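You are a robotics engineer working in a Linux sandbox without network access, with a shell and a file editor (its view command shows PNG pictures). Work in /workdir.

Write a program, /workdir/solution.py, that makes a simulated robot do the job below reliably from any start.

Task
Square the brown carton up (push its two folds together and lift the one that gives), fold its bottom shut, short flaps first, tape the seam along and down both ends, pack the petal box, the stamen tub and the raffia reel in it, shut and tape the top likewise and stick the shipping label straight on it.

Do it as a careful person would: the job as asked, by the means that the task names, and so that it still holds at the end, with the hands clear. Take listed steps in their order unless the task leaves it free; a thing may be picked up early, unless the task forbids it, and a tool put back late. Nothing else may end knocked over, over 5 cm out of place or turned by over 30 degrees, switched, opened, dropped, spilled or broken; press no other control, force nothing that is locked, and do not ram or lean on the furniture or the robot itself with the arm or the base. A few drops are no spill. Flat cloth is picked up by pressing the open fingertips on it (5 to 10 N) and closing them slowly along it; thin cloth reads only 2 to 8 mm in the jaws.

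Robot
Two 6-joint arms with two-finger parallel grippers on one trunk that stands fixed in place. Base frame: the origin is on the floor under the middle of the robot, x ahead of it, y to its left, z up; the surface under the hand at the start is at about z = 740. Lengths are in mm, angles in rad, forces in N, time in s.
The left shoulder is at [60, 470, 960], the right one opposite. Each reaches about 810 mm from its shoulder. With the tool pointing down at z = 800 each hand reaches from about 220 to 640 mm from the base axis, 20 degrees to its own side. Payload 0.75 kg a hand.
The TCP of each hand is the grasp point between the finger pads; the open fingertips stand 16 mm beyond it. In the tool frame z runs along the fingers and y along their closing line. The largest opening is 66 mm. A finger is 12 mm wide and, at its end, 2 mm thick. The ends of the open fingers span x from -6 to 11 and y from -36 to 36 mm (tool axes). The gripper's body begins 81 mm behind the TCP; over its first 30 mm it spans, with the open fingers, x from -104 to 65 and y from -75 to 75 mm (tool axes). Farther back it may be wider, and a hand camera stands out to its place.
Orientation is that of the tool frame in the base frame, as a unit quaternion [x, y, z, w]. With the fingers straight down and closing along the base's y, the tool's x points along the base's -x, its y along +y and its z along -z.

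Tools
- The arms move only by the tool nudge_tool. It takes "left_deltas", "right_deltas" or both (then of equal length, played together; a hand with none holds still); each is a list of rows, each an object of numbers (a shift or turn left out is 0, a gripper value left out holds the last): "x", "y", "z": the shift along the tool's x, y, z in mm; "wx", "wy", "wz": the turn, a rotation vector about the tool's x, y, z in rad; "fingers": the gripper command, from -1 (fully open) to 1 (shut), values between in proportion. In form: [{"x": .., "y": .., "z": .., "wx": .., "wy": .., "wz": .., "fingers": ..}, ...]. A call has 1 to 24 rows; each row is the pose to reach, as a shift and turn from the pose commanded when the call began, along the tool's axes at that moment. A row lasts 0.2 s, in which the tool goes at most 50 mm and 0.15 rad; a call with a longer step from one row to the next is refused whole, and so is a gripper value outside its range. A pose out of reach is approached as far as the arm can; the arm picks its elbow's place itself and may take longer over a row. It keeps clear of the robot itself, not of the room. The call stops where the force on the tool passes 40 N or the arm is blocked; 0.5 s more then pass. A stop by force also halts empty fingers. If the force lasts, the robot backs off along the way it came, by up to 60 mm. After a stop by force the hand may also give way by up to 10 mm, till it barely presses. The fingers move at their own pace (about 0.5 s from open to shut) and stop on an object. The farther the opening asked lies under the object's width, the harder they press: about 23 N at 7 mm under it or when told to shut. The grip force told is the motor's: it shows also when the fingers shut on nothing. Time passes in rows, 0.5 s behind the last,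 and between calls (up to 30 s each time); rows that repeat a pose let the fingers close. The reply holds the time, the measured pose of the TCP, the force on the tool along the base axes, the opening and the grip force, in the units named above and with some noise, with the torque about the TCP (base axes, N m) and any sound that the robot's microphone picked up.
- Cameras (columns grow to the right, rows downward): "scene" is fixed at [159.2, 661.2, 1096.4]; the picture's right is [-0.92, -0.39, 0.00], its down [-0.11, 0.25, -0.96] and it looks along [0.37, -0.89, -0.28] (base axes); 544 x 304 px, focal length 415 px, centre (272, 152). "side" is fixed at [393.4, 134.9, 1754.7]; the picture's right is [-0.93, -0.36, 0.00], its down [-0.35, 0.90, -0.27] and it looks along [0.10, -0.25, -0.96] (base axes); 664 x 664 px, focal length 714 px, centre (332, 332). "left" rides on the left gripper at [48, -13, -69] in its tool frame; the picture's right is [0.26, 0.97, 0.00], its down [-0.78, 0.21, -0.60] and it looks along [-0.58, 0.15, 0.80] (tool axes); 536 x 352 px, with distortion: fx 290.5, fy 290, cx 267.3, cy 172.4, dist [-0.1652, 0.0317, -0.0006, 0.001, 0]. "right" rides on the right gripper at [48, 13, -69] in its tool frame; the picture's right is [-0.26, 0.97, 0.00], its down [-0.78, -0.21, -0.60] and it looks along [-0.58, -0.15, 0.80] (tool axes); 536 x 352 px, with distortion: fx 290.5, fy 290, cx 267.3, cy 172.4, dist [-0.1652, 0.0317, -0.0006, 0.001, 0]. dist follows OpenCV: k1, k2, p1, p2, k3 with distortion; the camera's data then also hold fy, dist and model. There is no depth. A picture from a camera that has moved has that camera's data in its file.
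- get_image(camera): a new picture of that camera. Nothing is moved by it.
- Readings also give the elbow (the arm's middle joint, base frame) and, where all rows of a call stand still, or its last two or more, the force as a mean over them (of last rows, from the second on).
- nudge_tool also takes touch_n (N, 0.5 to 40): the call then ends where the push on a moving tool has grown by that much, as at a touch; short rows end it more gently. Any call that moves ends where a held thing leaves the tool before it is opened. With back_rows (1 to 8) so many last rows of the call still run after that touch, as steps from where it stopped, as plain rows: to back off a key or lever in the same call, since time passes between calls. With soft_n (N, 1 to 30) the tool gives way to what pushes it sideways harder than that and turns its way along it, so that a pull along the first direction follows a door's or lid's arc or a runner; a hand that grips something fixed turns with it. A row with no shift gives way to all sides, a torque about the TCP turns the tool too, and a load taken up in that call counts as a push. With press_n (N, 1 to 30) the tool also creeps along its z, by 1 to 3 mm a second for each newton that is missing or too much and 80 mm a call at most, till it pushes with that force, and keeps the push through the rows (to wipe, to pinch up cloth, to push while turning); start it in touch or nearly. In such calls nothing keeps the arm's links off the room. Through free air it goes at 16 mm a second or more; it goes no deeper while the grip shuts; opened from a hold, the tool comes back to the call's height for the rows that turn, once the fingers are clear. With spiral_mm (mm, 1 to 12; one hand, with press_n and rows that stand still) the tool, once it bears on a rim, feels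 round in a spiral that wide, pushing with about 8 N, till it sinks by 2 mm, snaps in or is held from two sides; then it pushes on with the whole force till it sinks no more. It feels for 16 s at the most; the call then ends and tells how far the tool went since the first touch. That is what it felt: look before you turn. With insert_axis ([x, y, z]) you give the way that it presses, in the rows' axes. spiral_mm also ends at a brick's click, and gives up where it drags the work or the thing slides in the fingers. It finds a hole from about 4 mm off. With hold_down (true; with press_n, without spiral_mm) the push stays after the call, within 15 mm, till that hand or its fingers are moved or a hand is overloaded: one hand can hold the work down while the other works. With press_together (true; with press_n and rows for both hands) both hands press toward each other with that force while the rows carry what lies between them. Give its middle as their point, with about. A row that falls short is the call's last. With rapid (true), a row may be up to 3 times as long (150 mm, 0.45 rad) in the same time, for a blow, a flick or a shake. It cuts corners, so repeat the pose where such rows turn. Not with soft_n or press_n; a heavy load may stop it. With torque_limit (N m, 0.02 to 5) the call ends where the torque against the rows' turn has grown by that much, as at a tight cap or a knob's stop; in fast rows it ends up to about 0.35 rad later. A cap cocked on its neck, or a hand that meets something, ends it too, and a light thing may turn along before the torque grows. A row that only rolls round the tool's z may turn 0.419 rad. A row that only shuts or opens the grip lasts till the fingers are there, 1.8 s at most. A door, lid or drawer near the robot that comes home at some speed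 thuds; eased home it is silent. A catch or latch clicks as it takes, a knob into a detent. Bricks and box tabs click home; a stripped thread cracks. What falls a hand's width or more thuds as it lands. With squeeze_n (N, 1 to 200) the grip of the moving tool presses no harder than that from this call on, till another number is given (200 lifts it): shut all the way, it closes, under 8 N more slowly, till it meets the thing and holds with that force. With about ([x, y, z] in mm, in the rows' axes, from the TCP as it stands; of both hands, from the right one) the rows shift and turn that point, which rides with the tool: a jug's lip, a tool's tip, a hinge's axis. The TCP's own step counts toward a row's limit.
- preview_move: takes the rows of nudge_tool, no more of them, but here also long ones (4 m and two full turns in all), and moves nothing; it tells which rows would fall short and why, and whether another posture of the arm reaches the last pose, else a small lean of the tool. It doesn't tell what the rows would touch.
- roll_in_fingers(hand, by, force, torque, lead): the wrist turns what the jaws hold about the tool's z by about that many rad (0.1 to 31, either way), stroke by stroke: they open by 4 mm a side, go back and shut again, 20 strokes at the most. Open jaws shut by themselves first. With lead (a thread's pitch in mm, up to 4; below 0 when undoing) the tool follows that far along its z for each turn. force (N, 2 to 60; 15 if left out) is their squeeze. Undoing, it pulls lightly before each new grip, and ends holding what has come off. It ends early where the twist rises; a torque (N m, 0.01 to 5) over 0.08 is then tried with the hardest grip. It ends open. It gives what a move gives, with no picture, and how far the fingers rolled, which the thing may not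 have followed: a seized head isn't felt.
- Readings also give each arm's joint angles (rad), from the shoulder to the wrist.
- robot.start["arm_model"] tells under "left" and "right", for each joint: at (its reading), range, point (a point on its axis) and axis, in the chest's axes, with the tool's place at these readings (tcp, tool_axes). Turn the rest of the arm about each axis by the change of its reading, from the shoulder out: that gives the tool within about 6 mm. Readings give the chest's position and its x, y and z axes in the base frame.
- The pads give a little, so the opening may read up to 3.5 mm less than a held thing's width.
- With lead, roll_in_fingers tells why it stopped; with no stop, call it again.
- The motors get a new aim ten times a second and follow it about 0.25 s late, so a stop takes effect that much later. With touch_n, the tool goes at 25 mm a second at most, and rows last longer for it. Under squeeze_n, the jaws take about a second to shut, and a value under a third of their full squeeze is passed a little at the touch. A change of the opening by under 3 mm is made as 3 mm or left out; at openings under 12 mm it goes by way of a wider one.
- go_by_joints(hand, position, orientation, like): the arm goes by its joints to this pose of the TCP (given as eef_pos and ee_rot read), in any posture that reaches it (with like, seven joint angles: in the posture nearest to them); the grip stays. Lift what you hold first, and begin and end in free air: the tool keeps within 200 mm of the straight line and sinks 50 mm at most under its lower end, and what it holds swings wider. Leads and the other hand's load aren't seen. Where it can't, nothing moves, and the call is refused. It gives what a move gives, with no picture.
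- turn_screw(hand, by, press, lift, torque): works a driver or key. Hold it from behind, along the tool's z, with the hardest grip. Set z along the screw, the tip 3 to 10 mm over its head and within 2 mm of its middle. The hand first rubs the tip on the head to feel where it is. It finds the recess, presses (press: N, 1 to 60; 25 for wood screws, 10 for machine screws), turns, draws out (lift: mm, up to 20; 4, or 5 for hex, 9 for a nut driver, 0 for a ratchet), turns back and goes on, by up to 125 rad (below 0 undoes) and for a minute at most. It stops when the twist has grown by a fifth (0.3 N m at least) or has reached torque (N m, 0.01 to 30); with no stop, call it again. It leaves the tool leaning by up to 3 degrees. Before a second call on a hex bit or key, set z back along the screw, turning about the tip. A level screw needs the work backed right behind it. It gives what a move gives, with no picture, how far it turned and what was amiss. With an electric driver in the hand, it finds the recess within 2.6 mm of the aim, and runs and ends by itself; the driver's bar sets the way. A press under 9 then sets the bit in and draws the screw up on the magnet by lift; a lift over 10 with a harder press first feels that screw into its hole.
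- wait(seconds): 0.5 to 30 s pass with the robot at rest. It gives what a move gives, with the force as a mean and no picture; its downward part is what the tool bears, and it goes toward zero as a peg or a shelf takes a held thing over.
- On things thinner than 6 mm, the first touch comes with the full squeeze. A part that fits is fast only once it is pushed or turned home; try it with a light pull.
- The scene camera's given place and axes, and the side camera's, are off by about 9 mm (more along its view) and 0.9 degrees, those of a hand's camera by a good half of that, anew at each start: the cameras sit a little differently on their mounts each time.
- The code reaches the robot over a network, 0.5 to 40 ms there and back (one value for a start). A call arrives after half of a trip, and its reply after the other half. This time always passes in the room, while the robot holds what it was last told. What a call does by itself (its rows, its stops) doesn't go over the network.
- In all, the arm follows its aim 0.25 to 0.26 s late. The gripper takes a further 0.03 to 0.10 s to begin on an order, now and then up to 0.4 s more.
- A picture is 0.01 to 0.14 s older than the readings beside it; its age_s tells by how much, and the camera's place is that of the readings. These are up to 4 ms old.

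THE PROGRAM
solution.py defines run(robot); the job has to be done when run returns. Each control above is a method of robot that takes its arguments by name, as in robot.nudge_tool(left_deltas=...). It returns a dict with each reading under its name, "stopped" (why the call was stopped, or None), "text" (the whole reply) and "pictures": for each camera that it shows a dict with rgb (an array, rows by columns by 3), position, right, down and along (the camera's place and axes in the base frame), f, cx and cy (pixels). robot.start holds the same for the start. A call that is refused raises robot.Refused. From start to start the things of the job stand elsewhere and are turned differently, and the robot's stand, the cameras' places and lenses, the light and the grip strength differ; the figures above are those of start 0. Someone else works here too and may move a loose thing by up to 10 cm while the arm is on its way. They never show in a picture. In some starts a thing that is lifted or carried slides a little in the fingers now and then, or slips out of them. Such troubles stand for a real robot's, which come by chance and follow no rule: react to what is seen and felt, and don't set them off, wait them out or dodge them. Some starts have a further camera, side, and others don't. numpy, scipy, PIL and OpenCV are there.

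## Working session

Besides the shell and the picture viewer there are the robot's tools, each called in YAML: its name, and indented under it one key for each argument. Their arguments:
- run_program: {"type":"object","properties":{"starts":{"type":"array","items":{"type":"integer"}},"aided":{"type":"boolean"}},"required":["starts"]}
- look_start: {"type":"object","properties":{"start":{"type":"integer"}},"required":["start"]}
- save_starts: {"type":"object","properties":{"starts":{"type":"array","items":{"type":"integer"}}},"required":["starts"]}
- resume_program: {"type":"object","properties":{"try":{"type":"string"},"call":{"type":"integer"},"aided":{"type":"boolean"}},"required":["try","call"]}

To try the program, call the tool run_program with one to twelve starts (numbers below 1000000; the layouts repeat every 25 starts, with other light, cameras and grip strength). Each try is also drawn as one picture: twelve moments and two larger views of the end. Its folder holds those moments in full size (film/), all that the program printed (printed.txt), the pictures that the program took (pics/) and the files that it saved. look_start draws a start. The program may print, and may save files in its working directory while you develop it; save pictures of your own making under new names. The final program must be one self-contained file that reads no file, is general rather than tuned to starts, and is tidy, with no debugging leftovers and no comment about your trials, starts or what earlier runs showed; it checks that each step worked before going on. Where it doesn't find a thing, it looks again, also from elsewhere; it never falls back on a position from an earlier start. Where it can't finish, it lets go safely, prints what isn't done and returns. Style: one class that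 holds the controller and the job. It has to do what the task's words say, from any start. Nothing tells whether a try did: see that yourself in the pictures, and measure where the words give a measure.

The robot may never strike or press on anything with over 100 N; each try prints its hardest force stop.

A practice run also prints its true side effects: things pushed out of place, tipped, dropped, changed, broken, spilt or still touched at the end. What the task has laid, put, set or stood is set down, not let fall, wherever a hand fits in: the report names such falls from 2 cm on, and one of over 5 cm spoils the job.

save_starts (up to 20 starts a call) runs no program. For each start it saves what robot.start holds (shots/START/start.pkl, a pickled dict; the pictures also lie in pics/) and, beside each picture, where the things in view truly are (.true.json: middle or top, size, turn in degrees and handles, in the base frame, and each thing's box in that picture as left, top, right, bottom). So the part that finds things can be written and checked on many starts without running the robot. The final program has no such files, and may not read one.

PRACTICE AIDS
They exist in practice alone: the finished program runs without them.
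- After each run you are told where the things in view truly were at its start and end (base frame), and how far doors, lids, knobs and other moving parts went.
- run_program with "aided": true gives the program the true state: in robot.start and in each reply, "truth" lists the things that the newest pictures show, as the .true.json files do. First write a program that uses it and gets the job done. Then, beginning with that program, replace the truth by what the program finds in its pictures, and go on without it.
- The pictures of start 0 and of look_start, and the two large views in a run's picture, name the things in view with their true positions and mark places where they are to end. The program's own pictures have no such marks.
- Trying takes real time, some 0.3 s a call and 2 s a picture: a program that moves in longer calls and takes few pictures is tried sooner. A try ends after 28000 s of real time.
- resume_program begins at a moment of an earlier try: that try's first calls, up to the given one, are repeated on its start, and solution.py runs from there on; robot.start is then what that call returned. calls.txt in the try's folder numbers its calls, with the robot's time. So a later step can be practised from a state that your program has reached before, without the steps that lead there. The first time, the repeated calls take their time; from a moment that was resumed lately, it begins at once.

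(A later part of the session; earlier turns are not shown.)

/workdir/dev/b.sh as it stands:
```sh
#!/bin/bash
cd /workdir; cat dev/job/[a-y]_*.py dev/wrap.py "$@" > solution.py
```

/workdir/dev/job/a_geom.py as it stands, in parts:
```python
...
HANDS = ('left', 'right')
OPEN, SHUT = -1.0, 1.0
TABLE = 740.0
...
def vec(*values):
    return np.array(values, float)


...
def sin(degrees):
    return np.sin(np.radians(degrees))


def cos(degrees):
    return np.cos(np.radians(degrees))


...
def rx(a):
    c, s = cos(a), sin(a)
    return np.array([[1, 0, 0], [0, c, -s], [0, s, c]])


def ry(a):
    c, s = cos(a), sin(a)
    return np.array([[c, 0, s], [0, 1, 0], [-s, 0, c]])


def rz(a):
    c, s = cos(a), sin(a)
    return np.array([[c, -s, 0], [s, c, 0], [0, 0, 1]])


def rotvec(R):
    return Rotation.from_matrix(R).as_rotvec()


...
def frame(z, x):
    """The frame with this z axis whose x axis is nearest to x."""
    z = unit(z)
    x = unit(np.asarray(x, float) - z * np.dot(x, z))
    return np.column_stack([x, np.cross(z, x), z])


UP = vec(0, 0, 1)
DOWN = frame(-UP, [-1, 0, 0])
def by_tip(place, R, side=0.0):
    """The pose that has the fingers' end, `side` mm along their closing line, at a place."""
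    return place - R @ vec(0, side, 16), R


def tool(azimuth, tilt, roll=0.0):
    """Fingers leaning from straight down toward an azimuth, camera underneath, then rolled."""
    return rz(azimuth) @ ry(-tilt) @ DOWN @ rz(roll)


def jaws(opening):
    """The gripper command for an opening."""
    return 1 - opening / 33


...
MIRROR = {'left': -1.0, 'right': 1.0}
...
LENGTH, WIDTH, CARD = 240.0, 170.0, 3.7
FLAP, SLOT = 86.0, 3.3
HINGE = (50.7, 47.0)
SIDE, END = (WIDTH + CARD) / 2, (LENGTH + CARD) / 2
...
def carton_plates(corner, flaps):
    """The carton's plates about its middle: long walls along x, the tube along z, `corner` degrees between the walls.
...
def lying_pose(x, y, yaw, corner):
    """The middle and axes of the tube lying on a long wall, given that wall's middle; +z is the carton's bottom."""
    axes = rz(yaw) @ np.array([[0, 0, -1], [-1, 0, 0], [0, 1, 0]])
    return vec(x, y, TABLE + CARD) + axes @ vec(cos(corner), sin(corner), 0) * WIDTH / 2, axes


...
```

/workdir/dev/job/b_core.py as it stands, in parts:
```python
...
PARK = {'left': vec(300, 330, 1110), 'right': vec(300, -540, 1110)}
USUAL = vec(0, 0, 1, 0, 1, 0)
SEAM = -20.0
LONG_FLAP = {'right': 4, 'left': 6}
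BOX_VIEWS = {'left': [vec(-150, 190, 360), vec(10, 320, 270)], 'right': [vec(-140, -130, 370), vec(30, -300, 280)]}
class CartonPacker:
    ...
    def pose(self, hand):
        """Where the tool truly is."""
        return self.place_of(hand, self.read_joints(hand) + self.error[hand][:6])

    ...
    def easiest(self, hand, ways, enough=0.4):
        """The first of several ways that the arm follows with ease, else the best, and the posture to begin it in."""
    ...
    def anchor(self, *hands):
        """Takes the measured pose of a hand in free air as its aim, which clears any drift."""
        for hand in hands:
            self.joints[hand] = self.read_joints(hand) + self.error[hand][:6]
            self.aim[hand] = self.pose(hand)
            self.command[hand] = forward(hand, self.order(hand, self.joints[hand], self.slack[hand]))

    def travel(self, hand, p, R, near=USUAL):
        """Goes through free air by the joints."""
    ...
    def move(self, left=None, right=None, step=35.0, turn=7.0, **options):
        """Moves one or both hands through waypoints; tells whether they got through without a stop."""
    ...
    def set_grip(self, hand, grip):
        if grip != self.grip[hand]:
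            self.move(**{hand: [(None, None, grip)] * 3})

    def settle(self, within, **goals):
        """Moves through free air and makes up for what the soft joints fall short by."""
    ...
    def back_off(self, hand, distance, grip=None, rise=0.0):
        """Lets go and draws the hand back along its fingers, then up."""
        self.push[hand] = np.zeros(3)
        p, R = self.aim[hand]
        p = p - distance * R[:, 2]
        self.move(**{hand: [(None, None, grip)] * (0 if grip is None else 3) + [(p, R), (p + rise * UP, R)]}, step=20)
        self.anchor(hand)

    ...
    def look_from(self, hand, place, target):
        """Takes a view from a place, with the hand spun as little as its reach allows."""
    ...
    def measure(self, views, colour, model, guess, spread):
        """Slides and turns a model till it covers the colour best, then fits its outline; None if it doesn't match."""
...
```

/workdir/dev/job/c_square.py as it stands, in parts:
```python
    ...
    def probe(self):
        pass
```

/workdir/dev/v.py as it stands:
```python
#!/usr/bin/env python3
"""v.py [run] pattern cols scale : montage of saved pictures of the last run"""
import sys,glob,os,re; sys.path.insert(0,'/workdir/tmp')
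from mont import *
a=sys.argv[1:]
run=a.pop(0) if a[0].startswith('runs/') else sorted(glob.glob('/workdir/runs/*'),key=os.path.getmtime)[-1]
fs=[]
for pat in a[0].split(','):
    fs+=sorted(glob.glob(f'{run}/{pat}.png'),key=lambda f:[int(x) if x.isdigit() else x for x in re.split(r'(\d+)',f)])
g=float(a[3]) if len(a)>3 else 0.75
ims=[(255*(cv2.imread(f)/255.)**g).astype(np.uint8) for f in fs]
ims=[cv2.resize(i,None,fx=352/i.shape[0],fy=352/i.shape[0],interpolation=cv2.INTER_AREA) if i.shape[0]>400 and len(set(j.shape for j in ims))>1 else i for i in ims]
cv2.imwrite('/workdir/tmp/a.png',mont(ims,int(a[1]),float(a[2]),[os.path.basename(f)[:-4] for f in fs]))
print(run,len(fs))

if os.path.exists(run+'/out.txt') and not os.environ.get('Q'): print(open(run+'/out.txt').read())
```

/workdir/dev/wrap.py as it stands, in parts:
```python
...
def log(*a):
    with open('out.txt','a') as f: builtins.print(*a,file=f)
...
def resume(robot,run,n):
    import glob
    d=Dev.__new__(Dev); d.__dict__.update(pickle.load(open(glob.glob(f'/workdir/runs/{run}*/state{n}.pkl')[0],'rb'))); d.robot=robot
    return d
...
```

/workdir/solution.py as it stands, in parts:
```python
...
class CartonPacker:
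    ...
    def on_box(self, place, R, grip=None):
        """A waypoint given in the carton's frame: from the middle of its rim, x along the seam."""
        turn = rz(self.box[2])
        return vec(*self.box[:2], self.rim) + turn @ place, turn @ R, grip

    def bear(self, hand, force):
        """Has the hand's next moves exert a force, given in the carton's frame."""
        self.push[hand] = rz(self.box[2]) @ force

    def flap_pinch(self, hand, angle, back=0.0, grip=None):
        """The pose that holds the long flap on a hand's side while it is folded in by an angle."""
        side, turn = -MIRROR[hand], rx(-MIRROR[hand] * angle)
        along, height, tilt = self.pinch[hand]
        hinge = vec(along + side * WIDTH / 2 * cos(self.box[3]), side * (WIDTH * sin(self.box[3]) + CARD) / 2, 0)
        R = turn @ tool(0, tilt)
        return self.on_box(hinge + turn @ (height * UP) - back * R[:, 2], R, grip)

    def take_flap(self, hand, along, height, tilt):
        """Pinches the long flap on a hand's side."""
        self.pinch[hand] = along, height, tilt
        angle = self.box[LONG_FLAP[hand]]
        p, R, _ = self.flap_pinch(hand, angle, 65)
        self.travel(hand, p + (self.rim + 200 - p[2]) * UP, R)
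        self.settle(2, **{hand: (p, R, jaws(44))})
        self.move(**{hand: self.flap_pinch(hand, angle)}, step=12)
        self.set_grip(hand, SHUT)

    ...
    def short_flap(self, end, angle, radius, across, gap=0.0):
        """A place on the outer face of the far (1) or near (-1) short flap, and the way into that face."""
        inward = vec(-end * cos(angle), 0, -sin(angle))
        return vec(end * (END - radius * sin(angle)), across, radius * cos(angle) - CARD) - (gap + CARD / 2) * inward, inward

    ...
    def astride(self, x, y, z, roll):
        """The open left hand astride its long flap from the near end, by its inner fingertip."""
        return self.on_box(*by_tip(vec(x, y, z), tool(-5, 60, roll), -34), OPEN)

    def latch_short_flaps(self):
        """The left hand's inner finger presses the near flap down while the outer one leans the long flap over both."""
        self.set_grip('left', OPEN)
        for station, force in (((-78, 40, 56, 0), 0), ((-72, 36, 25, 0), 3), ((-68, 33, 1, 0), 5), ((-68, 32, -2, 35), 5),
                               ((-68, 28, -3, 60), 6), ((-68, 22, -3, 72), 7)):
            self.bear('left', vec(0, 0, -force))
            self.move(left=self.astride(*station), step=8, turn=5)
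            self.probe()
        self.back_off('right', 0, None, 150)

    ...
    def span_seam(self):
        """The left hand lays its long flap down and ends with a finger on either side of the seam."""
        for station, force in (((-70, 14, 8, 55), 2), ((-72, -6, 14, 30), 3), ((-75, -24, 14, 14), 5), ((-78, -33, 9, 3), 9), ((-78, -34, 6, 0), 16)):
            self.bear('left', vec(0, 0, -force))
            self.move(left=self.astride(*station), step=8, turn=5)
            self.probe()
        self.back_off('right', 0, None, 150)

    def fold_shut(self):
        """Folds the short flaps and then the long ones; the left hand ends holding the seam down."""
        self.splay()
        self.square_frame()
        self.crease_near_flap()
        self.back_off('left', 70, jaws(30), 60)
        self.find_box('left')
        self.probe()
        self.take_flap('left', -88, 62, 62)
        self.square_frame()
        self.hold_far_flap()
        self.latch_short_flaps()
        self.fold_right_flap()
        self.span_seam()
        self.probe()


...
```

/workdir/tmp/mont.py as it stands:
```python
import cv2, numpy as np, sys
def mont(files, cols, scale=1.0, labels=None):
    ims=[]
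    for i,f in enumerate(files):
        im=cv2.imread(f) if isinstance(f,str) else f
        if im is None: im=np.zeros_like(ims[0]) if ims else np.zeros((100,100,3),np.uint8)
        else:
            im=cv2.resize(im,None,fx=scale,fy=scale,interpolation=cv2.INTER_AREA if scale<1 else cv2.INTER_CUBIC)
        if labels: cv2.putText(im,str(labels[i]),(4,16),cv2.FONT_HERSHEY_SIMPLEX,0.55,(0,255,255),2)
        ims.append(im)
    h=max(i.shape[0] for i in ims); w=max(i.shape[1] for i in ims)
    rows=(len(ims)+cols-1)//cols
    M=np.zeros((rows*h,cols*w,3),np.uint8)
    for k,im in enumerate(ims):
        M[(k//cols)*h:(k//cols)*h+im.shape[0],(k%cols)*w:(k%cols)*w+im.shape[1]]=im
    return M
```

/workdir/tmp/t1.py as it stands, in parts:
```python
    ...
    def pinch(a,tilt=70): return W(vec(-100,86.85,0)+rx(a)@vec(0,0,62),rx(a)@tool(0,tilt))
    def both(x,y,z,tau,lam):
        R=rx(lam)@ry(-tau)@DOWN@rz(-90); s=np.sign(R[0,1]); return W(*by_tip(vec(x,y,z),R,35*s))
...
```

```bash
cd /workdir; cat > dev/job/d_stand.py <<'E'

    # ------------------------------------------------------------ standing the tube on its top flaps

    def find_tube(self):
        """Measures the squared tube as it lies."""
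        x, y, yaw, _ = self.lying
        middle, _ = lying_pose(x, y, yaw, 70)
        views = [self.look_from('left', vec(280, middle[1] / 2 + 190, 1130), middle),
                 self.look_from('right', vec(270, middle[1] - 80, 1200), middle)]

        self.lying = self.measure(views, 'card', lying_solids, (x, y, yaw, 70), (30, 30, 10, 15))

    def ways_up(self):
        """Ways to take the tube by its upper bottom flap and swing it, bottom up, to where `self.box` is."""
        x, y, yaw, corner = self.lying
        start = vec(x, y, TABLE + CARD) + rz(yaw) @ vec(-HINGE[0], -WIDTH * cos(corner), WIDTH * sin(corner) + CARD / 2)
        end = self.on_box(self.hinge('right'), DOWN)[0]
        for first, slant, early in itertools.product((15, 25, 35), (20, 10, 30, 0, -8, -15, -22), (0, 0.25)):
            in_flap = frame([cos(slant), sin(slant), 0], [sin(slant), -cos(slant), 0])

            def held(moved, rise, turned, pitch):
                turn = rz(yaw + turned * (self.box[2] - 90 - yaw)) @ ry(pitch)
                return start + moved * (end - start) + rise * UP + turn @ vec(-56, 0, 0), turn @ in_flap

            p, R = held(0, 0, 0, 0)[0], held(0, 0, 0, first)[1]
            yield [(p - 65 * R[:, 2] + 120 * UP, R), (p - 60 * R[:, 2], R, jaws(50)), (p, R), (p + 2.4 * first * UP, R)] + [
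                held(*station) for station in ((0.1 + early, 110, early / 2, 42), (0.3 + early, 110, 0.2 + early, 58),
                                               (0.7 + early, 80, 0.6 + early, 75), (1, 40, 1, 91), (1, 22, 1, 91))]

    def stand_up(self):
        """Stands the tube bottom up; the right hand keeps hold of its flap."""
        self.rim = TABLE + FLAP + 2 * HINGE[0]
        self.box = vec(405, np.clip(self.lying[1], -190, -150), TURNED, 74, 0, 0, 0, 0)
        way, posture = self.easiest('right', self.ways_up())
        self.travel('left', PARK['left'], DOWN)
        self.travel('right', *way[0], posture)
        self.settle(2, right=way[1])
        self.move(right=way[2], step=12)
        (p, R), rise = way[2], way[3][0] - way[2][0]
        slack = 44 * np.tan(np.arcsin(-R[2, 2]))
        self.set_grip('right', jaws(CARD + slack + 4))
        self.move(right=[(p + share * rise, R, jaws(CARD + (1 - share) * slack)) for share in (0.15, 0.4)], step=5)
        self.set_grip('right', SHUT)
        self.probe()
        self.move(right=way[3:], step=18, turn=5)
        self.anchor('right')
        self.probe()
        self.lower('right', 30)
        self.probe()

    def lower(self, hand, most, stride=4.0):
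        """Lowers a hand till what it holds rests on something; tells whether it does."""
        p, R = self.aim[hand]
        lags = []
        for depth in np.arange(stride, most + stride, stride):
            self.move(**{hand: (p - depth * UP, R)})
            lags.append(self.pose(hand)[0][2] - self.aim[hand][0][2])
            if lags[-1] > min(lags) + 3.5:
                break
        log('  lags', np.array(lags))
        self.move(**{hand: (self.aim[hand][0] + (lags[-1] - min(lags) - 1) * UP, R)})
        self.anchor(hand)
        return lags[-1] > min(lags) + 3.5

    def box_solids(self, box):
        """The standing carton; `box` holds its place, turn and corner, and the flaps to the right, far, left and near."""
        below = np.full(4, 0.0 if self.rim > TABLE + FLAP + HINGE[0] else 90.0)
        return vec(*box[:2], self.rim - HINGE[0]) + carton_plates(box[3], np.r_[box[4:], below]) @ rz(box[2]).T

    def find_box(self, *hands):
        """Measures the standing carton and its upper flaps."""
        middle = vec(*self.box[:2], self.rim - 30)
        views = [self.look_from(hand, middle + place, middle) for hand in hands for place in BOX_VIEWS[hand]]
        self.box = self.measure(views, 'card', self.box_solids, self.box, (25, 25, 8, 10, 12, 12, 12, 12))

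    def note_pinch(self, hand):
        """Works out from the measured carton where a hand holds its long flap."""
        p, R = self.aim[hand]
        origin, turn, _ = self.on_box(self.hinge(hand), rx(-MIRROR[hand] * self.box[LONG_FLAP[hand]]))
        self.pinch[hand] = (p - origin) @ turn, turn.T @ R
        log('  pinch', self.pinch[hand][0], np.degrees(rotvec(self.pinch[hand][1] @ DOWN.T)))

    def carry_box(self, hand, x, y, yaw):
        """Carries the carton by the long flap that a hand holds."""
        start, way = self.box[:3].copy(), []
        for share in np.linspace(0, 1, 7):
            self.box[:3] = start + share * (vec(x, y, yaw) - start)
            p, R, _ = self.flap_pinch(hand, self.box[LONG_FLAP[hand]])
            way.append((p + 22 * UP, R))
        self.move(**{hand: way}, step=15, turn=5)
        self.anchor(hand)
        self.lower(hand, 30)
E
cat > dev/job/e_close.py <<'E'

    # ------------------------------------------------------------ folding an end shut

    def on_box(self, place, R, grip=None):
        """A waypoint given in the carton's frame: from the middle of its rim, x along the seam."""
        turn = rz(self.box[2])
        return vec(*self.box[:2], self.rim) + turn @ place, turn @ R, grip

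    def bear(self, hand, force):
        """Has the hand's next moves exert a force, given in the carton's frame."""
        self.push[hand] = rz(self.box[2]) @ force

    def hinge(self, hand):
        """The middle of the hinge of the long flap on a hand's side."""
        return -MIRROR[hand] * vec(WIDTH * cos(self.box[3]), WIDTH * sin(self.box[3]) + CARD, 0) / 2

    def square_frame(self, hand):
        """Sets the carton's frame to where it will be once it has come square behind the wall that a hand holds."""
        before = self.hinge(hand)
        self.box[3] = 90
        self.box[:2] += (rz(self.box[2]) @ (before - self.hinge(hand)))[:2]

    def flap_pinch(self, hand, angle, back=0.0, grip=None):
        """The pose that holds the long flap on a hand's side while it is folded in by an angle."""
        turn, (place, R) = rx(-MIRROR[hand] * angle), self.pinch[hand]
        return self.on_box(self.hinge(hand) + turn @ (place - back * R[:, 2]), turn @ R, grip)

    def take_flap(self, hand, along, height, R):
        """Pinches the long flap on a hand's side."""
        self.pinch[hand] = vec(along, 0, height), R
        angle = self.box[LONG_FLAP[hand]]
        p, R, _ = self.flap_pinch(hand, angle, 65)
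        self.travel(hand, p + (self.rim + 190 - p[2]) * UP, R)
        self.settle(2, **{hand: (p, R, jaws(44))})
        self.move(**{hand: self.flap_pinch(hand, angle)}, step=12)
        self.set_grip(hand, SHUT)

    def splay(self, left, right):
        """Bends the long flaps, which both hands hold, so far out that they come to rest at these angles."""
        for angles in ((left / 0.58 - 10, right / 0.58 - 10), (left, right)):
            self.move(**{hand: self.flap_pinch(hand, angle) for hand, angle in zip(HANDS, angles)}, step=10, turn=5)
        self.box[[LONG_FLAP['left'], LONG_FLAP['right']]] = left, right

    def short_flap(self, end, angle, radius, across, gap=0.0):
        """A place on the outer face of the far (1) or near (-1) short flap, and the way into that face."""
        inward = vec(-end * cos(angle), 0, -sin(angle))
        return vec(end * (END - radius * sin(angle)), across, radius * cos(angle) - CARD) - (gap + CARD / 2) * inward, inward

    def crease(self, end, across, R):
        """The left hand folds a short flap well in, so that it stays half down."""
        def at(angle, gap=3.0):
            return self.on_box(*by_tip(self.short_flap(end, angle, 66, across, gap)[0], R), SHUT)

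        start = self.box[SHORT_FLAP[end]]
        p, axes, _ = at(start, 32)
        self.travel('left', p + 110 * UP, axes)
        self.settle(2, left=at(start, 32))
        for angle in (start + 10, start + 20, 40, 60, 80, 102):
            self.bear('left', (1 + angle / 35) * self.short_flap(end, angle, 0, 0)[1])
            self.move(left=at(angle), step=8)
            self.probe()
        self.push['left'] = np.zeros(3)
        p, axes, _ = at(35, 15)
        self.move(left=[at(75), at(50), (p, axes), (p - 70 * axes[:, 2] + 70 * UP, axes)], step=20)
        self.anchor('left')
        self.box[SHORT_FLAP[end]] = 53

    def hold_far_flap(self):
        """The right hand draws the far short flap over and keeps it down."""
        def at(angle, gap=2.0):
            share = np.clip((angle - 20) / 50, 0, 1)
            return self.on_box(*by_tip(self.short_flap(1, angle, 64, 50 * share - 30, gap)[0], tool(90, 30 - 12 * share)), SHUT)

        start = self.box[SHORT_FLAP[1]]
        p, axes, _ = at(start, 28)
        self.travel('right', p + (self.rim + 130 - p[2]) * UP, axes)
        self.settle(2, right=at(start, 28))
        for angle in np.linspace(95, start + 10, int((95 - start) / 18) + 1)[::-1]:
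            self.bear('right', (1 + angle / 35) * self.short_flap(1, angle, 0, 0)[1])
            self.move(right=at(angle), step=8)
            self.probe()

    def astride(self, x, y, z, roll):
        """The open left hand astride its long flap from the near end, by its inner fingertip."""
        return self.on_box(*by_tip(vec(x, y, z), tool(-5, 60, roll), -34), OPEN)

    def latch_short_flaps(self):
        """The left hand's inner finger presses the near flap down while the outer one leans the long flap over both."""
        self.set_grip('left', OPEN)
        for station, force in (((-78, 40, 56, 0), 0), ((-72, 36, 25, 0), 3), ((-68, 33, 1, 0), 5), ((-68, 32, -2, 35), 5),
                               ((-68, 28, -3, 60), 6), ((-68, 22, -3, 72), 7)):
            self.bear('left', vec(0, 0, -force))
            self.move(left=self.astride(*station), step=8, turn=5)
            self.probe()
        self.back_off('right', 0, None, 150)

    def fold_right_flap(self):
        R = tool(90, 40)

        def at(angle, gap=3.0):
            return self.on_box(*by_tip(vec(50, -SIDE, 0) + rx(-angle) @ vec(0, -CARD / 2 - gap, 62 - angle / 15), R), SHUT)

        start = self.box[LONG_FLAP['right']]
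        p, axes, _ = at(start, 25)
        self.move(right=(p + (self.rim + 150 - p[2]) * UP, axes))
        self.settle(2, right=at(start, 25))
        for angle, force in ((15, 2), (40, 3), (65, 6), (82, 10), (91, 16)):
            self.bear('right', force * vec(0, cos(angle), -sin(angle)))
            self.move(right=at(angle), step=8)
            self.probe()

    def span_seam(self):
        """The left hand lays its long flap down and ends with a finger on either side of the seam."""
        for station, force in (((-70, 14, 8, 55), 2), ((-72, -6, 14, 30), 3), ((-75, -24, 14, 14), 5), ((-78, -33, 9, 3), 9), ((-78, -34, 6, 0), 16)):
            self.bear('left', vec(0, 0, -force))
            self.move(left=self.astride(*station), step=8, turn=5)
            self.probe()
        self.back_off('right', 0, None, 150)

    def prepare_bottom(self):
        """Splays the long flaps and creases the short one at the blunt corner, which keeps the tube square from then on."""
        self.find_box('left')
        self.note_pinch('right')
        self.take_flap('left', 70, 70, tool(180, 45))
        self.splay(-7, -13)
        self.probe()
        self.back_off('left', 70, jaws(30), 60)
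        self.square_frame('right')
        self.crease(1, -66, tool(230, 58))
        self.box[3] = 80
        self.find_box('left')
        self.note_pinch('right')
        self.probe()
        self.carry_box('right', *self.work, SEAM)
        self.find_box('left')
        self.note_pinch('right')
        self.probe()

    def fold_shut(self):
        """Folds the short flaps and then the long ones; the left hand ends holding the seam down."""
        self.square_frame('right')
        self.crease(-1, -45, tool(-30, 48))
        self.find_box('left')
        self.probe()
        self.take_flap('left', -88, 62, tool(0, 62))
        self.back_off('right', 70, jaws(30), 60)
        self.square_frame('left')
        self.hold_far_flap()
        self.latch_short_flaps()
        self.fold_right_flap()
        self.span_seam()
        self.probe()
E
sed -i "s/^SEAM = -20.0/SEAM, TURNED = -20.0, 65.0/; s/^LONG_FLAP = .*/LONG_FLAP, SHORT_FLAP = {'right': 4, 'left': 6}, {1: 5, -1: 7}/" dev/job/b_core.py
cat > dev/f4.py <<'E'
def main(robot):
    d=resume(robot,'054_start9',126); d.work=vec(420,-140); d.pinch={}
    d.find_tube(); d.stand_up(); d.prepare_bottom()
    d.fold_shut()
E
dev/b.sh dev/f4.py; python3 dev/mock.py 054_start9 126
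```

```text
mock ok
```

resume_program:
  try: "054_start9"
  call: 126
  aided: true

```text
start 9: the program ran to its end; ended at 156 s after 34 calls; force stops 0; side effects: carton back bottom is still touched; carton front bottom is still touched; picture: runs/063_start9/film.png
truly, at the start (base frame, mm): brown carton middle [433.0, -36.0, 742.0], turned -104.0 degrees; petal box middle [319.0, 286.0, 760.0], turned -106.0 degrees; brown carton inside top [390.0, -25.0, 828.0], turned -104.0 degrees; stamen tub middle [453.0, 343.0, 769.0], turned -90.0 degrees; raffia reel middle [442.0, 235.0, 765.0], turned -84.0 degrees; shipping label middle [560.0, 308.0, 815.0], turned -118.0 degrees; brown carton left bottom flap middle [354.0, 19.0, 749.0], turned to 0.0 degrees (shut 90.0, open 0.0); brown carton front bottom flap middle [342.0, -14.0, 742.0], turned to 0.0 degrees (shut 90.0, open 0.0); brown carton left wall middle [441.0, -2.0, 749.0], turned to 2.0 degrees (shut 90.0, open 0.0); brown carton back bottom flap middle [302.0, -179.0, 752.0], turned to 0.0 degrees (shut 90.0, open 0.0); brown carton back wall middle [393.0, -201.0, 752.0], turned to 178.0 degrees (shut 90.0, open 0.0); brown carton left top flap middle [529.0, -23.0, 749.0], turned to 0.0 degrees (shut 90.0, open 0.0); brown carton front top flap middle [524.0, -58.0, 742.0], turned to 0.0 degrees (shut 90.0, open 0.0); brown carton back top flap middle [484.0, -223.0, 752.0], turned to 0.0 degrees (shut 90.0, open 0.0); label feeder middle [583.0, 296.0, 777.0], turned -118.0 degrees; carton leaflet middle [776.0, -47.0, 873.0], turned -77.0 degrees
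truly, at the end (base frame, mm): brown carton middle [342.0, -93.0, 876.0], turned -115.0 degrees; petal box middle [319.0, 286.0, 760.0], turned -106.0 degrees; brown carton inside top [421.0, -129.0, 922.0], turned -115.0 degrees; stamen tub middle [453.0, 343.0, 769.0], turned -90.0 degrees; raffia reel middle [442.0, 235.0, 765.0], turned -84.0 degrees; shipping label middle [560.0, 308.0, 815.0], turned -118.0 degrees; brown carton back bottom flap middle [471.0, -211.0, 971.0], turned to -2.2 degrees (shut 90.0, open 0.0); brown carton front bottom flap middle [342.0, -92.0, 970.0], turned to 0.0 degrees (shut 90.0, open 0.0); brown carton left bottom flap middle [458.0, -41.0, 967.0], turned to 0.0 degrees (shut 90.0, open 0.0); brown carton back wall middle [470.0, -210.0, 878.0], turned to 108.0 degrees (shut 90.0, open 0.0); brown carton right bottom flap middle [353.0, -261.0, 967.0], turned to -0.1 degrees (shut 90.0, open 0.0); brown carton left wall middle [458.0, -42.0, 877.0], turned to 72.0 degrees (shut 90.0, open 0.0); brown carton right wall middle [354.0, -262.0, 877.0], turned to 72.0 degrees (shut 90.0, open 0.0); brown carton back top flap middle [470.0, -210.0, 784.0], turned to 0.3 degrees (shut 90.0, open 0.0); brown carton front top flap middle [344.0, -93.0, 783.0], turned to 1.4 degrees (shut 90.0, open 0.0); brown carton left top flap middle [459.0, -42.0, 787.0], turned to -0.0 degrees (shut 90.0, open 0.0)
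truly, parts that move: brown carton left bottom flap turns from 90 (shut) to 0 (open) degrees: 0 at the start, 0 to 0 on the way, 0 at the end; brown carton front bottom flap turns from 90 (shut) to 0 (open) degrees: 0 at the start, 0 to 0.3 on the way, 0 at the end; brown carton left wall turns from 90 (shut) to 0 (open) degrees: 2 at the start, 2 to 72.3 on the way, 72 at the end; brown carton back bottom flap turns from 90 (shut) to 0 (open) degrees: 0 at the start, -22.9 to 0.1 on the way, -2.2 at the end; brown carton back wall turns from 90 (shut) to 0 (open) degrees: 178 at the start, 107.7 to 178 on the way, 108 at the end; brown carton left top flap turns from 90 (shut) to 0 (open) degrees: 0 at the start, 0 to 0 on the way, -0 at the end; brown carton front top flap turns from 90 (shut) to 0 (open) degrees: 0 at the start, 0 to 1.4 on the way, 1.4 at the end; brown carton back top flap turns from 90 (shut) to 0 (open) degrees: 0 at the start, 0 to 0.3 on the way, 0.3 at the end
```

```bash
cd /workdir; python3 dev/v.py 'p*' 7 0.4
```

```text
/workdir/runs/063_start9 3
  seen card [439.1 -28.  -14.   65.8] [0.6 0.5 0.3 0.2] 101 56
[143] l p=299,332,1111 e=-1,2,1 F=3,-2,1 r p=321,-71,934 e=2,-1,0 F=0,0,-3 w=3.8 w 59 B 0 -23 0 -0 T ? 0 -0 1 (440,-19,746 -106 4)
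[145] l p=298,332,1111 e=-2,2,1 F=3,-1,1 r p=473,-207,1011 e=0,0,0 F=1,1,4 w=2.6 w 72 B 0 -5 0 -0 T ? 0 -0 1 (346,-96,876 -115 86)
  lags [-2.9 -3.7 -0.1]
[150] l p=298,332,1111 e=-2,2,1 F=3,-1,1 r p=473,-207,1000 e=0,0,0 F=-9,-6,-4 w=2.6 w 72 B 0 -2 0 -0 T ? 0 -0 1 (342,-92,877 -115 90)
  seen card [ 409.  -149.7   65.2   71.9    0.2    1.    -0.4    1.4] [0.3 0.4 0.1 0.2 0.6 0.3 0.6 0.6] 183 21
  pinch [ 0.7  0.5 72.5] [ 1.2 -1.  -0.5]
TRACE RuntimeError("a place is out of the right arm's reach") 
   main: d.find_tube(); d.stand_up(); d.prepare_bottom() 
   prepare_bottom: self.splay(-7, -13) 
   splay: self.move(**{hand: self.flap_pinch(hand, angle) for hand, angle in zip(HANDS, angles)}, step=10, turn=5)
```

```bash
cd /workdir; python3 - <<'E'
import re
f='dev/job/e_close.py'; s=open(f).read()
s=s.replace("""        self.take_flap('left', 70, 70, tool(180, 45))
        self.splay(-7, -13)
        self.probe()
        self.back_off('left', 70, jaws(30), 60)
        self.square_frame('right')
""","""        self.move(right=self.flap_pinch('right', -4), step=10)
        self.square_frame('right')
""").replace("Splays the long flaps and creases the short one","Creases the short flap")
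s=s.replace("""        self.square_frame('right')
        self.crease(-1,""","""        self.move(right=self.flap_pinch('right', -7), step=10)
        self.square_frame('right')
        self.crease(-1,""")
open(f,'w').write(s)
f='dev/job/d_stand.py'; s=open(f).read()
s=s.replace("turn @ vec(-56, 0, 0), turn @ in_flap","turn @ vec(-50, 0, 0), turn @ in_flap")
s=s.replace("yield [(p - 65 * R[:, 2] + 120 * UP, R), (p - 60 * R[:, 2], R, jaws(50)),","before = p - 68 * held(0, 0, 0, 0.6 * first)[1][:, 2]\n            yield [(before + 120 * UP, R), (before, R, OPEN),")
s=s.replace("(1, 40, 1, 91), (1, 22, 1, 91))]","(1, 45, 1, 91), (1, 30, 1, 91))]").replace("slack = 44 *","slack = 50 *").replace("self.lower('right', 30)","self.lower('right', 40)")
open(f,'w').write(s)
E
dev/b.sh dev/f4.py; python3 dev/mock.py 054_start9 126
```

```text
mock ok
```

resume_program:
  try: "054_start9"
  call: 126
  aided: true

```text
start 9: the program ran to its end; ended at 272 s after 155 calls; force stops 0; side effects: carton front bottom is still touched; picture: runs/064_start9/film.png
truly, at the start (base frame, mm): brown carton middle [433.0, -36.0, 742.0], turned -104.0 degrees; petal box middle [319.0, 286.0, 760.0], turned -106.0 degrees; brown carton inside top [390.0, -25.0, 828.0], turned -104.0 degrees; stamen tub middle [453.0, 343.0, 769.0], turned -90.0 degrees; raffia reel middle [442.0, 235.0, 765.0], turned -84.0 degrees; shipping label middle [560.0, 308.0, 815.0], turned -118.0 degrees; brown carton left bottom flap middle [354.0, 19.0, 749.0], turned to 0.0 degrees (shut 90.0, open 0.0); brown carton front bottom flap middle [342.0, -14.0, 742.0], turned to 0.0 degrees (shut 90.0, open 0.0); brown carton left wall middle [441.0, -2.0, 749.0], turned to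 2.0 degrees (shut 90.0, open 0.0); brown carton back bottom flap middle [302.0, -179.0, 752.0], turned to 0.0 degrees (shut 90.0, open 0.0); brown carton back wall middle [393.0, -201.0, 752.0], turned to 178.0 degrees (shut 90.0, open 0.0); brown carton left top flap middle [529.0, -23.0, 749.0], turned to 0.0 degrees (shut 90.0, open 0.0); brown carton front top flap middle [524.0, -58.0, 742.0], turned to 0.0 degrees (shut 90.0, open 0.0); brown carton back top flap middle [484.0, -223.0, 752.0], turned to 0.0 degrees (shut 90.0, open 0.0); label feeder middle [583.0, 296.0, 777.0], turned -118.0 degrees; carton leaflet middle [776.0, -47.0, 873.0], turned -77.0 degrees
truly, at the end (base frame, mm): brown carton middle [414.0, -39.0, 876.0], turned -174.0 degrees; petal box middle [319.0, 286.0, 760.0], turned -106.0 degrees; brown carton inside top [423.0, -125.0, 923.0], turned -174.0 degrees; stamen tub middle [453.0, 343.0, 769.0], turned -90.0 degrees; raffia reel middle [442.0, 235.0, 765.0], turned -84.0 degrees; shipping label middle [560.0, 308.0, 815.0], turned -118.0 degrees; brown carton right bottom flap middle [348.0, -131.0, 926.0], turned to 89.0 degrees (shut 90.0, open 0.0); brown carton front bottom flap middle [418.0, -75.0, 949.0], turned to 60.3 degrees (shut 90.0, open 0.0); brown carton right wall middle [305.0, -139.0, 878.0], turned to 92.0 degrees (shut 90.0, open 0.0); brown carton back bottom flap middle [439.0, -212.0, 974.0], turned to -3.0 degrees (shut 90.0, open 0.0); brown carton left bottom flap middle [505.0, -118.0, 927.0], turned to 86.8 degrees (shut 90.0, open 0.0); brown carton back wall middle [439.0, -211.0, 880.0], turned to 88.0 degrees (shut 90.0, open 0.0); brown carton right top flap middle [306.0, -140.0, 788.0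], turned to 0.4 degrees (shut 90.0, open 0.0); brown carton front top flap middle [414.0, -41.0, 783.0], turned to -0.0 degrees (shut 90.0, open 0.0); brown carton left wall middle [547.0, -112.0, 878.0], turned to 92.0 degrees (shut 90.0, open 0.0); brown carton back top flap middle [439.0, -212.0, 786.0], turned to 1.3 degrees (shut 90.0, open 0.0)
truly, parts that move: brown carton left bottom flap turns from 90 (shut) to 0 (open) degrees: 0 at the start, 0 to 98.4 on the way, 86.8 at the end; brown carton front bottom flap turns from 90 (shut) to 0 (open) degrees: 0 at the start, -14.1 to 60.3 on the way, 60.3 at the end; brown carton left wall turns from 90 (shut) to 0 (open) degrees: 2 at the start, 2 to 92.2 on the way, 92 at the end; brown carton back bottom flap turns from 90 (shut) to 0 (open) degrees: 0 at the start, -23 to 2.8 on the way, -3 at the end; brown carton back wall turns from 90 (shut) to 0 (open) degrees: 178 at the start, 87.8 to 178 on the way, 88 at the end; brown carton left top flap turns from 90 (shut) to 0 (open) degrees: 0 at the start, -0.3 to 0 on the way, -0.3 at the end; brown carton front top flap turns from 90 (shut) to 0 (open) degrees: 0 at the start, -0.1 to 6.6 on the way, -0 at the end; brown carton back top flap turns from 90 (shut) to 0 (open) degrees: 0 at the start, -8.6 to 2.8 on the way, 1.3 at the end
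```

```bash
cd /workdir; python3 dev/v.py 'p*' 7 0.4
```

```text
/workdir/runs/064_start9 38
  seen card [438.9 -28.2 -14.   65.9] [0.6 0.5 0.3 0.2] 105 54
[143] l p=299,332,1111 e=-1,2,1 F=2,-2,0 r p=329,-72,936 e=4,0,2 F=1,4,-2 w=3.8 w 62 B 0 -23 0 -0 T ? 0 -0 0 (440,-22,746 -104 4)
[145] l p=299,332,1110 e=-1,2,0 F=3,-1,0 r p=474,-210,1017 e=0,0,0 F=6,4,6 w=2.6 w 72 B 0 -8 0 -0 T ? 0 -0 0 (355,-98,876 -115 82)
  lags [-4.1 -7.3 -7.2 -5.2 -2.4]
[152] l p=298,332,1111 e=-2,2,1 F=2,-1,0 r p=473,-210,995 e=0,0,0 F=-4,-3,-4 w=2.6 w 69 B 0 -2 0 -0 T ? 0 -0 0 (348,-89,876 -115 90)
  seen card [ 412.7 -148.4   65.1   69.7    0.1    1.5   -1.1    0.2] [0.3 0.4 0.1 0.2 0.6 0.3 0.5 0.7] 194 41
  pinch [-1.6  1.  67.2] [ 0.9  7.6 -0.4]
[166] l p=499,-84,1006 e=1,2,8 F=-5,11,0 r p=478,-212,994 e=1,0,0 F=-7,-5,0 w=2.6 w 79 B 0 -5 10 -0 T ? 0 -0 0 (331,-110,876 -115 90)
[168] l p=497,-93,1004 e=4,3,9 F=-6,12,-1 r p=478,-213,994 e=1,0,-1 F=-6,-6,1 w=2.6 w 89 B 0 -5 14 -0 T ? 0 -0 0 (315,-137,877 -115 90)
[170] l p=490,-108,999 e=6,5,13 F=-4,12,2 r p=478,-213,994 e=1,-1,-1 F=-6,-4,1 w=2.6 w 89 B 0 -5 28 -0 T ? 0 -0 0 (315,-138,876 -115 90)
[172] l p=482,-126,984 e=4,2,15 F=-6,11,3 r p=478,-213,994 e=1,-1,-1 F=-5,-3,1 w=2.6 w 89 B 0 -5 49 -0 T ? 0 -0 0 (315,-138,876 -115 90)
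[174] l p=475,-137,960 e=1,0,11 F=-6,10,3 r p=479,-213,994 e=2,-1,0 F=-4,-3,2 w=2.6 w 89 B 0 -5 73 -0 T 1 0 -0 0 (315,-138,876 -115 90)
[176] l p=474,-137,935 e=0,0,12 F=1,0,8 r p=479,-213,994 e=2,-1,0 F=-3,-3,2 w=2.6 w 89 B 0 -5 94 -0 T 1 0 -0 ? (315,-138,876 -115 90)
  seen card [ 398.2 -170.2   64.9   86.8   -2.6   49.8    0.9    2.4] [ 0.4  0.4  0.3  0.3  0.6 10.7  1.   0.8] 159 12
  pinch [-0.1  0.5 67.1] [ 2.3  7.6 -0.2]
[185] l p=409,76,1126 e=1,1,3 F=-7,6,-7 r p=479,-213,994 e=2,-1,-1 F=-2,-2,4 w=2.6 w 87 B -0 -5 48 -0 T ? 0 -0 0 (318,-131,876 -115 90)
  lags [0.7 2.  2.4 3.2 4.9]
  seen card [ 421.8 -140.9  -19.5   86.7   -2.9   49.9   -4.     1.7] [ 0.4  0.6  0.3  0.3  0.8 12.   0.6  0.8] 177 39
  pinch [-4.2  4.1 69.9] [ 1.8  7.8 -0.2]
[199] l p=434,109,1126 e=0,1,3 F=-6,3,-2 r p=385,-218,999 e=1,1,2 F=-3,-3,-3 w=2.6 w 87 B -0 -6 48 -0 T ? 0 -0 0 (454,-61,877 160 89)
[205] l p=290,-134,1001 e=2,0,1 F=-5,10,-2 r p=384,-226,994 e=2,-3,-3 F=7,3,0 w=2.6 w 87 B -0 -8 48 6 T ? 0 -0 0 (457,-65,877 160 90)
[207] l p=297,-140,1001 e=-1,-1,4 F=-5,12,-2 r p=385,-228,993 e=2,-4,-4 F=8,1,-2 w=2.6 w 85 B -2 -8 48 11 T ? 0 -0 0 (463,-69,876 159 90)
[209] l p=314,-147,991 e=-3,-2,3 F=-7,11,1 r p=386,-229,994 e=3,-5,-3 F=8,2,-2 w=2.6 w 84 B -3 -8 48 26 T ? 0 -0 0 (469,-72,877 159 90)
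[211] l p=327,-153,981 e=-4,-3,10 F=-6,9,5 r p=386,-229,994 e=3,-5,-3 F=6,2,-2 w=2.6 w 84 B -3 -8 48 43 T 1 0 -0 0 (469,-72,877 158 90)
[213] l p=338,-156,962 e=-2,-3,11 F=-6,12,6 r p=386,-229,994 e=3,-5,-3 F=6,1,-2 w=2.6 w 84 B -3 -9 48 66 T 1 0 ? 0 (469,-72,877 158 90)
[215] l p=341,-157,956 e=-1,-3,31 F=-4,5,18 r p=387,-231,993 e=4,-7,-4 F=5,-2,-2 w=2.6 w 86 B -2 -8 48 73 T 1 0 ? 0 (468,-74,876 158 90)
  seen card [ 425.4 -145.1  -20.2   86.9   -5.6   49.    -3.4   52.5] [ 0.5  0.7  0.4  0.5  1.1 10.6  0.5 11.9] 174 35
[224] l p=432,110,1125 e=1,1,3 F=-8,5,-5 r p=384,-228,995 e=1,-4,-2 F=3,1,-1 w=2.6 w 86 B -2 -9 48 37 T ? -0 -0 0 (461,-68,877 159 90)
[236] l p=381,-32,994 e=3,-1,4 F=-3,6,0 w=2.6 r p=499,-170,980 e=4,-2,5 F=3,-4,11 w 84 B -4 -9 52 37 T 1 ? -0 0 (462,-70,876 160 90)
[238] l p=382,-30,993 e=4,1,4 F=-5,9,2 w=2.6 r p=502,-165,978 e=11,-11,21 F=-6,-16,14 w 82 B -7 -9 53 37 T 4 ? -0 0 (462,-68,876 161 90)
[240] l p=384,-29,993 e=6,3,4 F=-5,11,3 w=3.2 r p=505,-159,974 e=16,-7,37 F=8,-5,39 w 81 B -9 -9 55 37 T 7 -6 -0 0 (463,-67,876 163 90)
[243] l p=384,-35,994 e=11,11,2 F=-3,17,-1 r p=498,-157,956 e=9,-4,18 F=2,-7,22 w 86 B -11 -8 77 45 T 4 -2 -0 ? (440,-71,876 173 90)
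[245] l p=393,-38,966 e=17,13,6 F=0,12,7 r p=497,-157,955 e=8,-4,18 F=1,-7,21 w 86 B -12 -8 78 63 T 3 -2 -0 ? (438,-72,876 175 90)
[247] l p=392,-48,966 e=13,8,29 F=-8,21,19 r p=499,-161,955 e=10,-8,17 F=1,-11,23 w 86 B -14 -8 78 63 T -0 1 -0 ? (437,-79,876 176 90)
[249] l p=385,-66,954 e=0,0,4 F=-4,5,5 r p=491,-152,938 e=2,0,1 F=3,1,6 w 88 B 5 -8 97 91 T 3 -1 -0 ? (434,-69,876 174 90)
[251] l p=385,-79,956 e=2,3,-2 F=-2,10,3 r p=490,-152,936 e=1,0,-1 F=2,-2,6 w 89 B 16 -8 98 96 T 1 -1 -0 ? (440,-72,876 169 90)
[253] l p=388,-87,959 e=8,7,-1 F=0,11,3 r p=490,-153,935 e=1,0,-2 F=0,-2,6 w 90 B 23 -8 98 95 T 1 -1 -0 0 (446,-82,876 164 90)
[261] l p=397,-82,959 e=17,12,-2 F=1,12,4 r p=448,-258,996 e=1,-13,-4 F=-10,-16,0 w 92 B 23 2 79 95 T 3 -0 ? 0 (455,-74,876 165 90)
[263] l p=408,-74,959 e=28,20,-2 F=3,17,6 r p=461,-245,982 e=6,-22,-6 F=-12,-24,0 w 92 B 23 3 79 95 T 5 -0 ? 0 (466,-63,876 168 90)
[265] l p=411,-71,958 e=30,23,-3 F=3,17,10 w=66.1 r p=470,-240,956 e=9,-32,-12 F=-8,-27,1 w 92 B 26 0 80 96 T 6 -0 ? 0 (469,-56,876 170 90)
[267] l p=410,-71,959 e=30,24,-2 F=2,20,8 r p=471,-237,940 e=9,-33,-13 F=-5,-28,9 w 92 B 27 -2 80 96 T 5 -1 ? 0 (469,-54,876 171 90)
[269] l p=412,-69,959 e=32,25,-2 F=0,23,10 w=66.1 r p=472,-235,939 e=10,-32,-4 F=-6,-28,25 w 92 B 27 -2 80 96 T 4 -2 ? 0 (470,-51,876 171 90)
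[271] l p=389,-80,973 e=12,12,5 F=1,2,3 r p=472,-228,939 e=9,-25,-5 F=4,-16,14 w 92 B 30 -2 81 96 T 1 -9 ? 0 (446,-42,892 179 95)
[273] l p=379,-90,969 e=11,8,5 F=-2,19,2 r p=468,-220,940 e=6,-18,-4 F=1,-12,14 w 92 B 38 -3 83 96 T 1 -1 ? 0 (433,-39,882 -178 92)
[275] l p=370,-100,964 e=14,9,7 F=0,16,4 r p=465,-215,939 e=2,-12,-4 F=1,-8,14 w 92 B 54 -3 86 96 T 1 3 ? 0 (418,-37,876 -174 90)
[277] l p=372,-102,962 e=24,12,16 F=3,15,13 r p=464,-214,939 e=2,-11,-4 F=2,-9,13 w 92 B 59 -3 87 96 T 1 2 ? 0 (417,-36,876 -174 90)
[279] l p=371,-103,963 e=25,12,22 F=9,1,21 r p=464,-214,939 e=2,-11,-5 F=1,-8,14 w 92 B 59 -3 87 94 T 1 2 ? 0 (417,-36,876 -174 90)
[281] l p=368,-105,963 e=21,10,21 F=6,2,21 w=66.1 r p=461,-201,1090 e=0,0,0 F=1,0,-4 w 92 B 60 -3 87 89 T -0 1 ? 0 (414,-39,876 -174 89)
```

```bash
cd /workdir; Q=1 python3 dev/v.py runs/064_start9 'p212,p214,p235,p239,p246,p252,p260,p268' 4 0.6
```

```text
runs/064_start9 8
```

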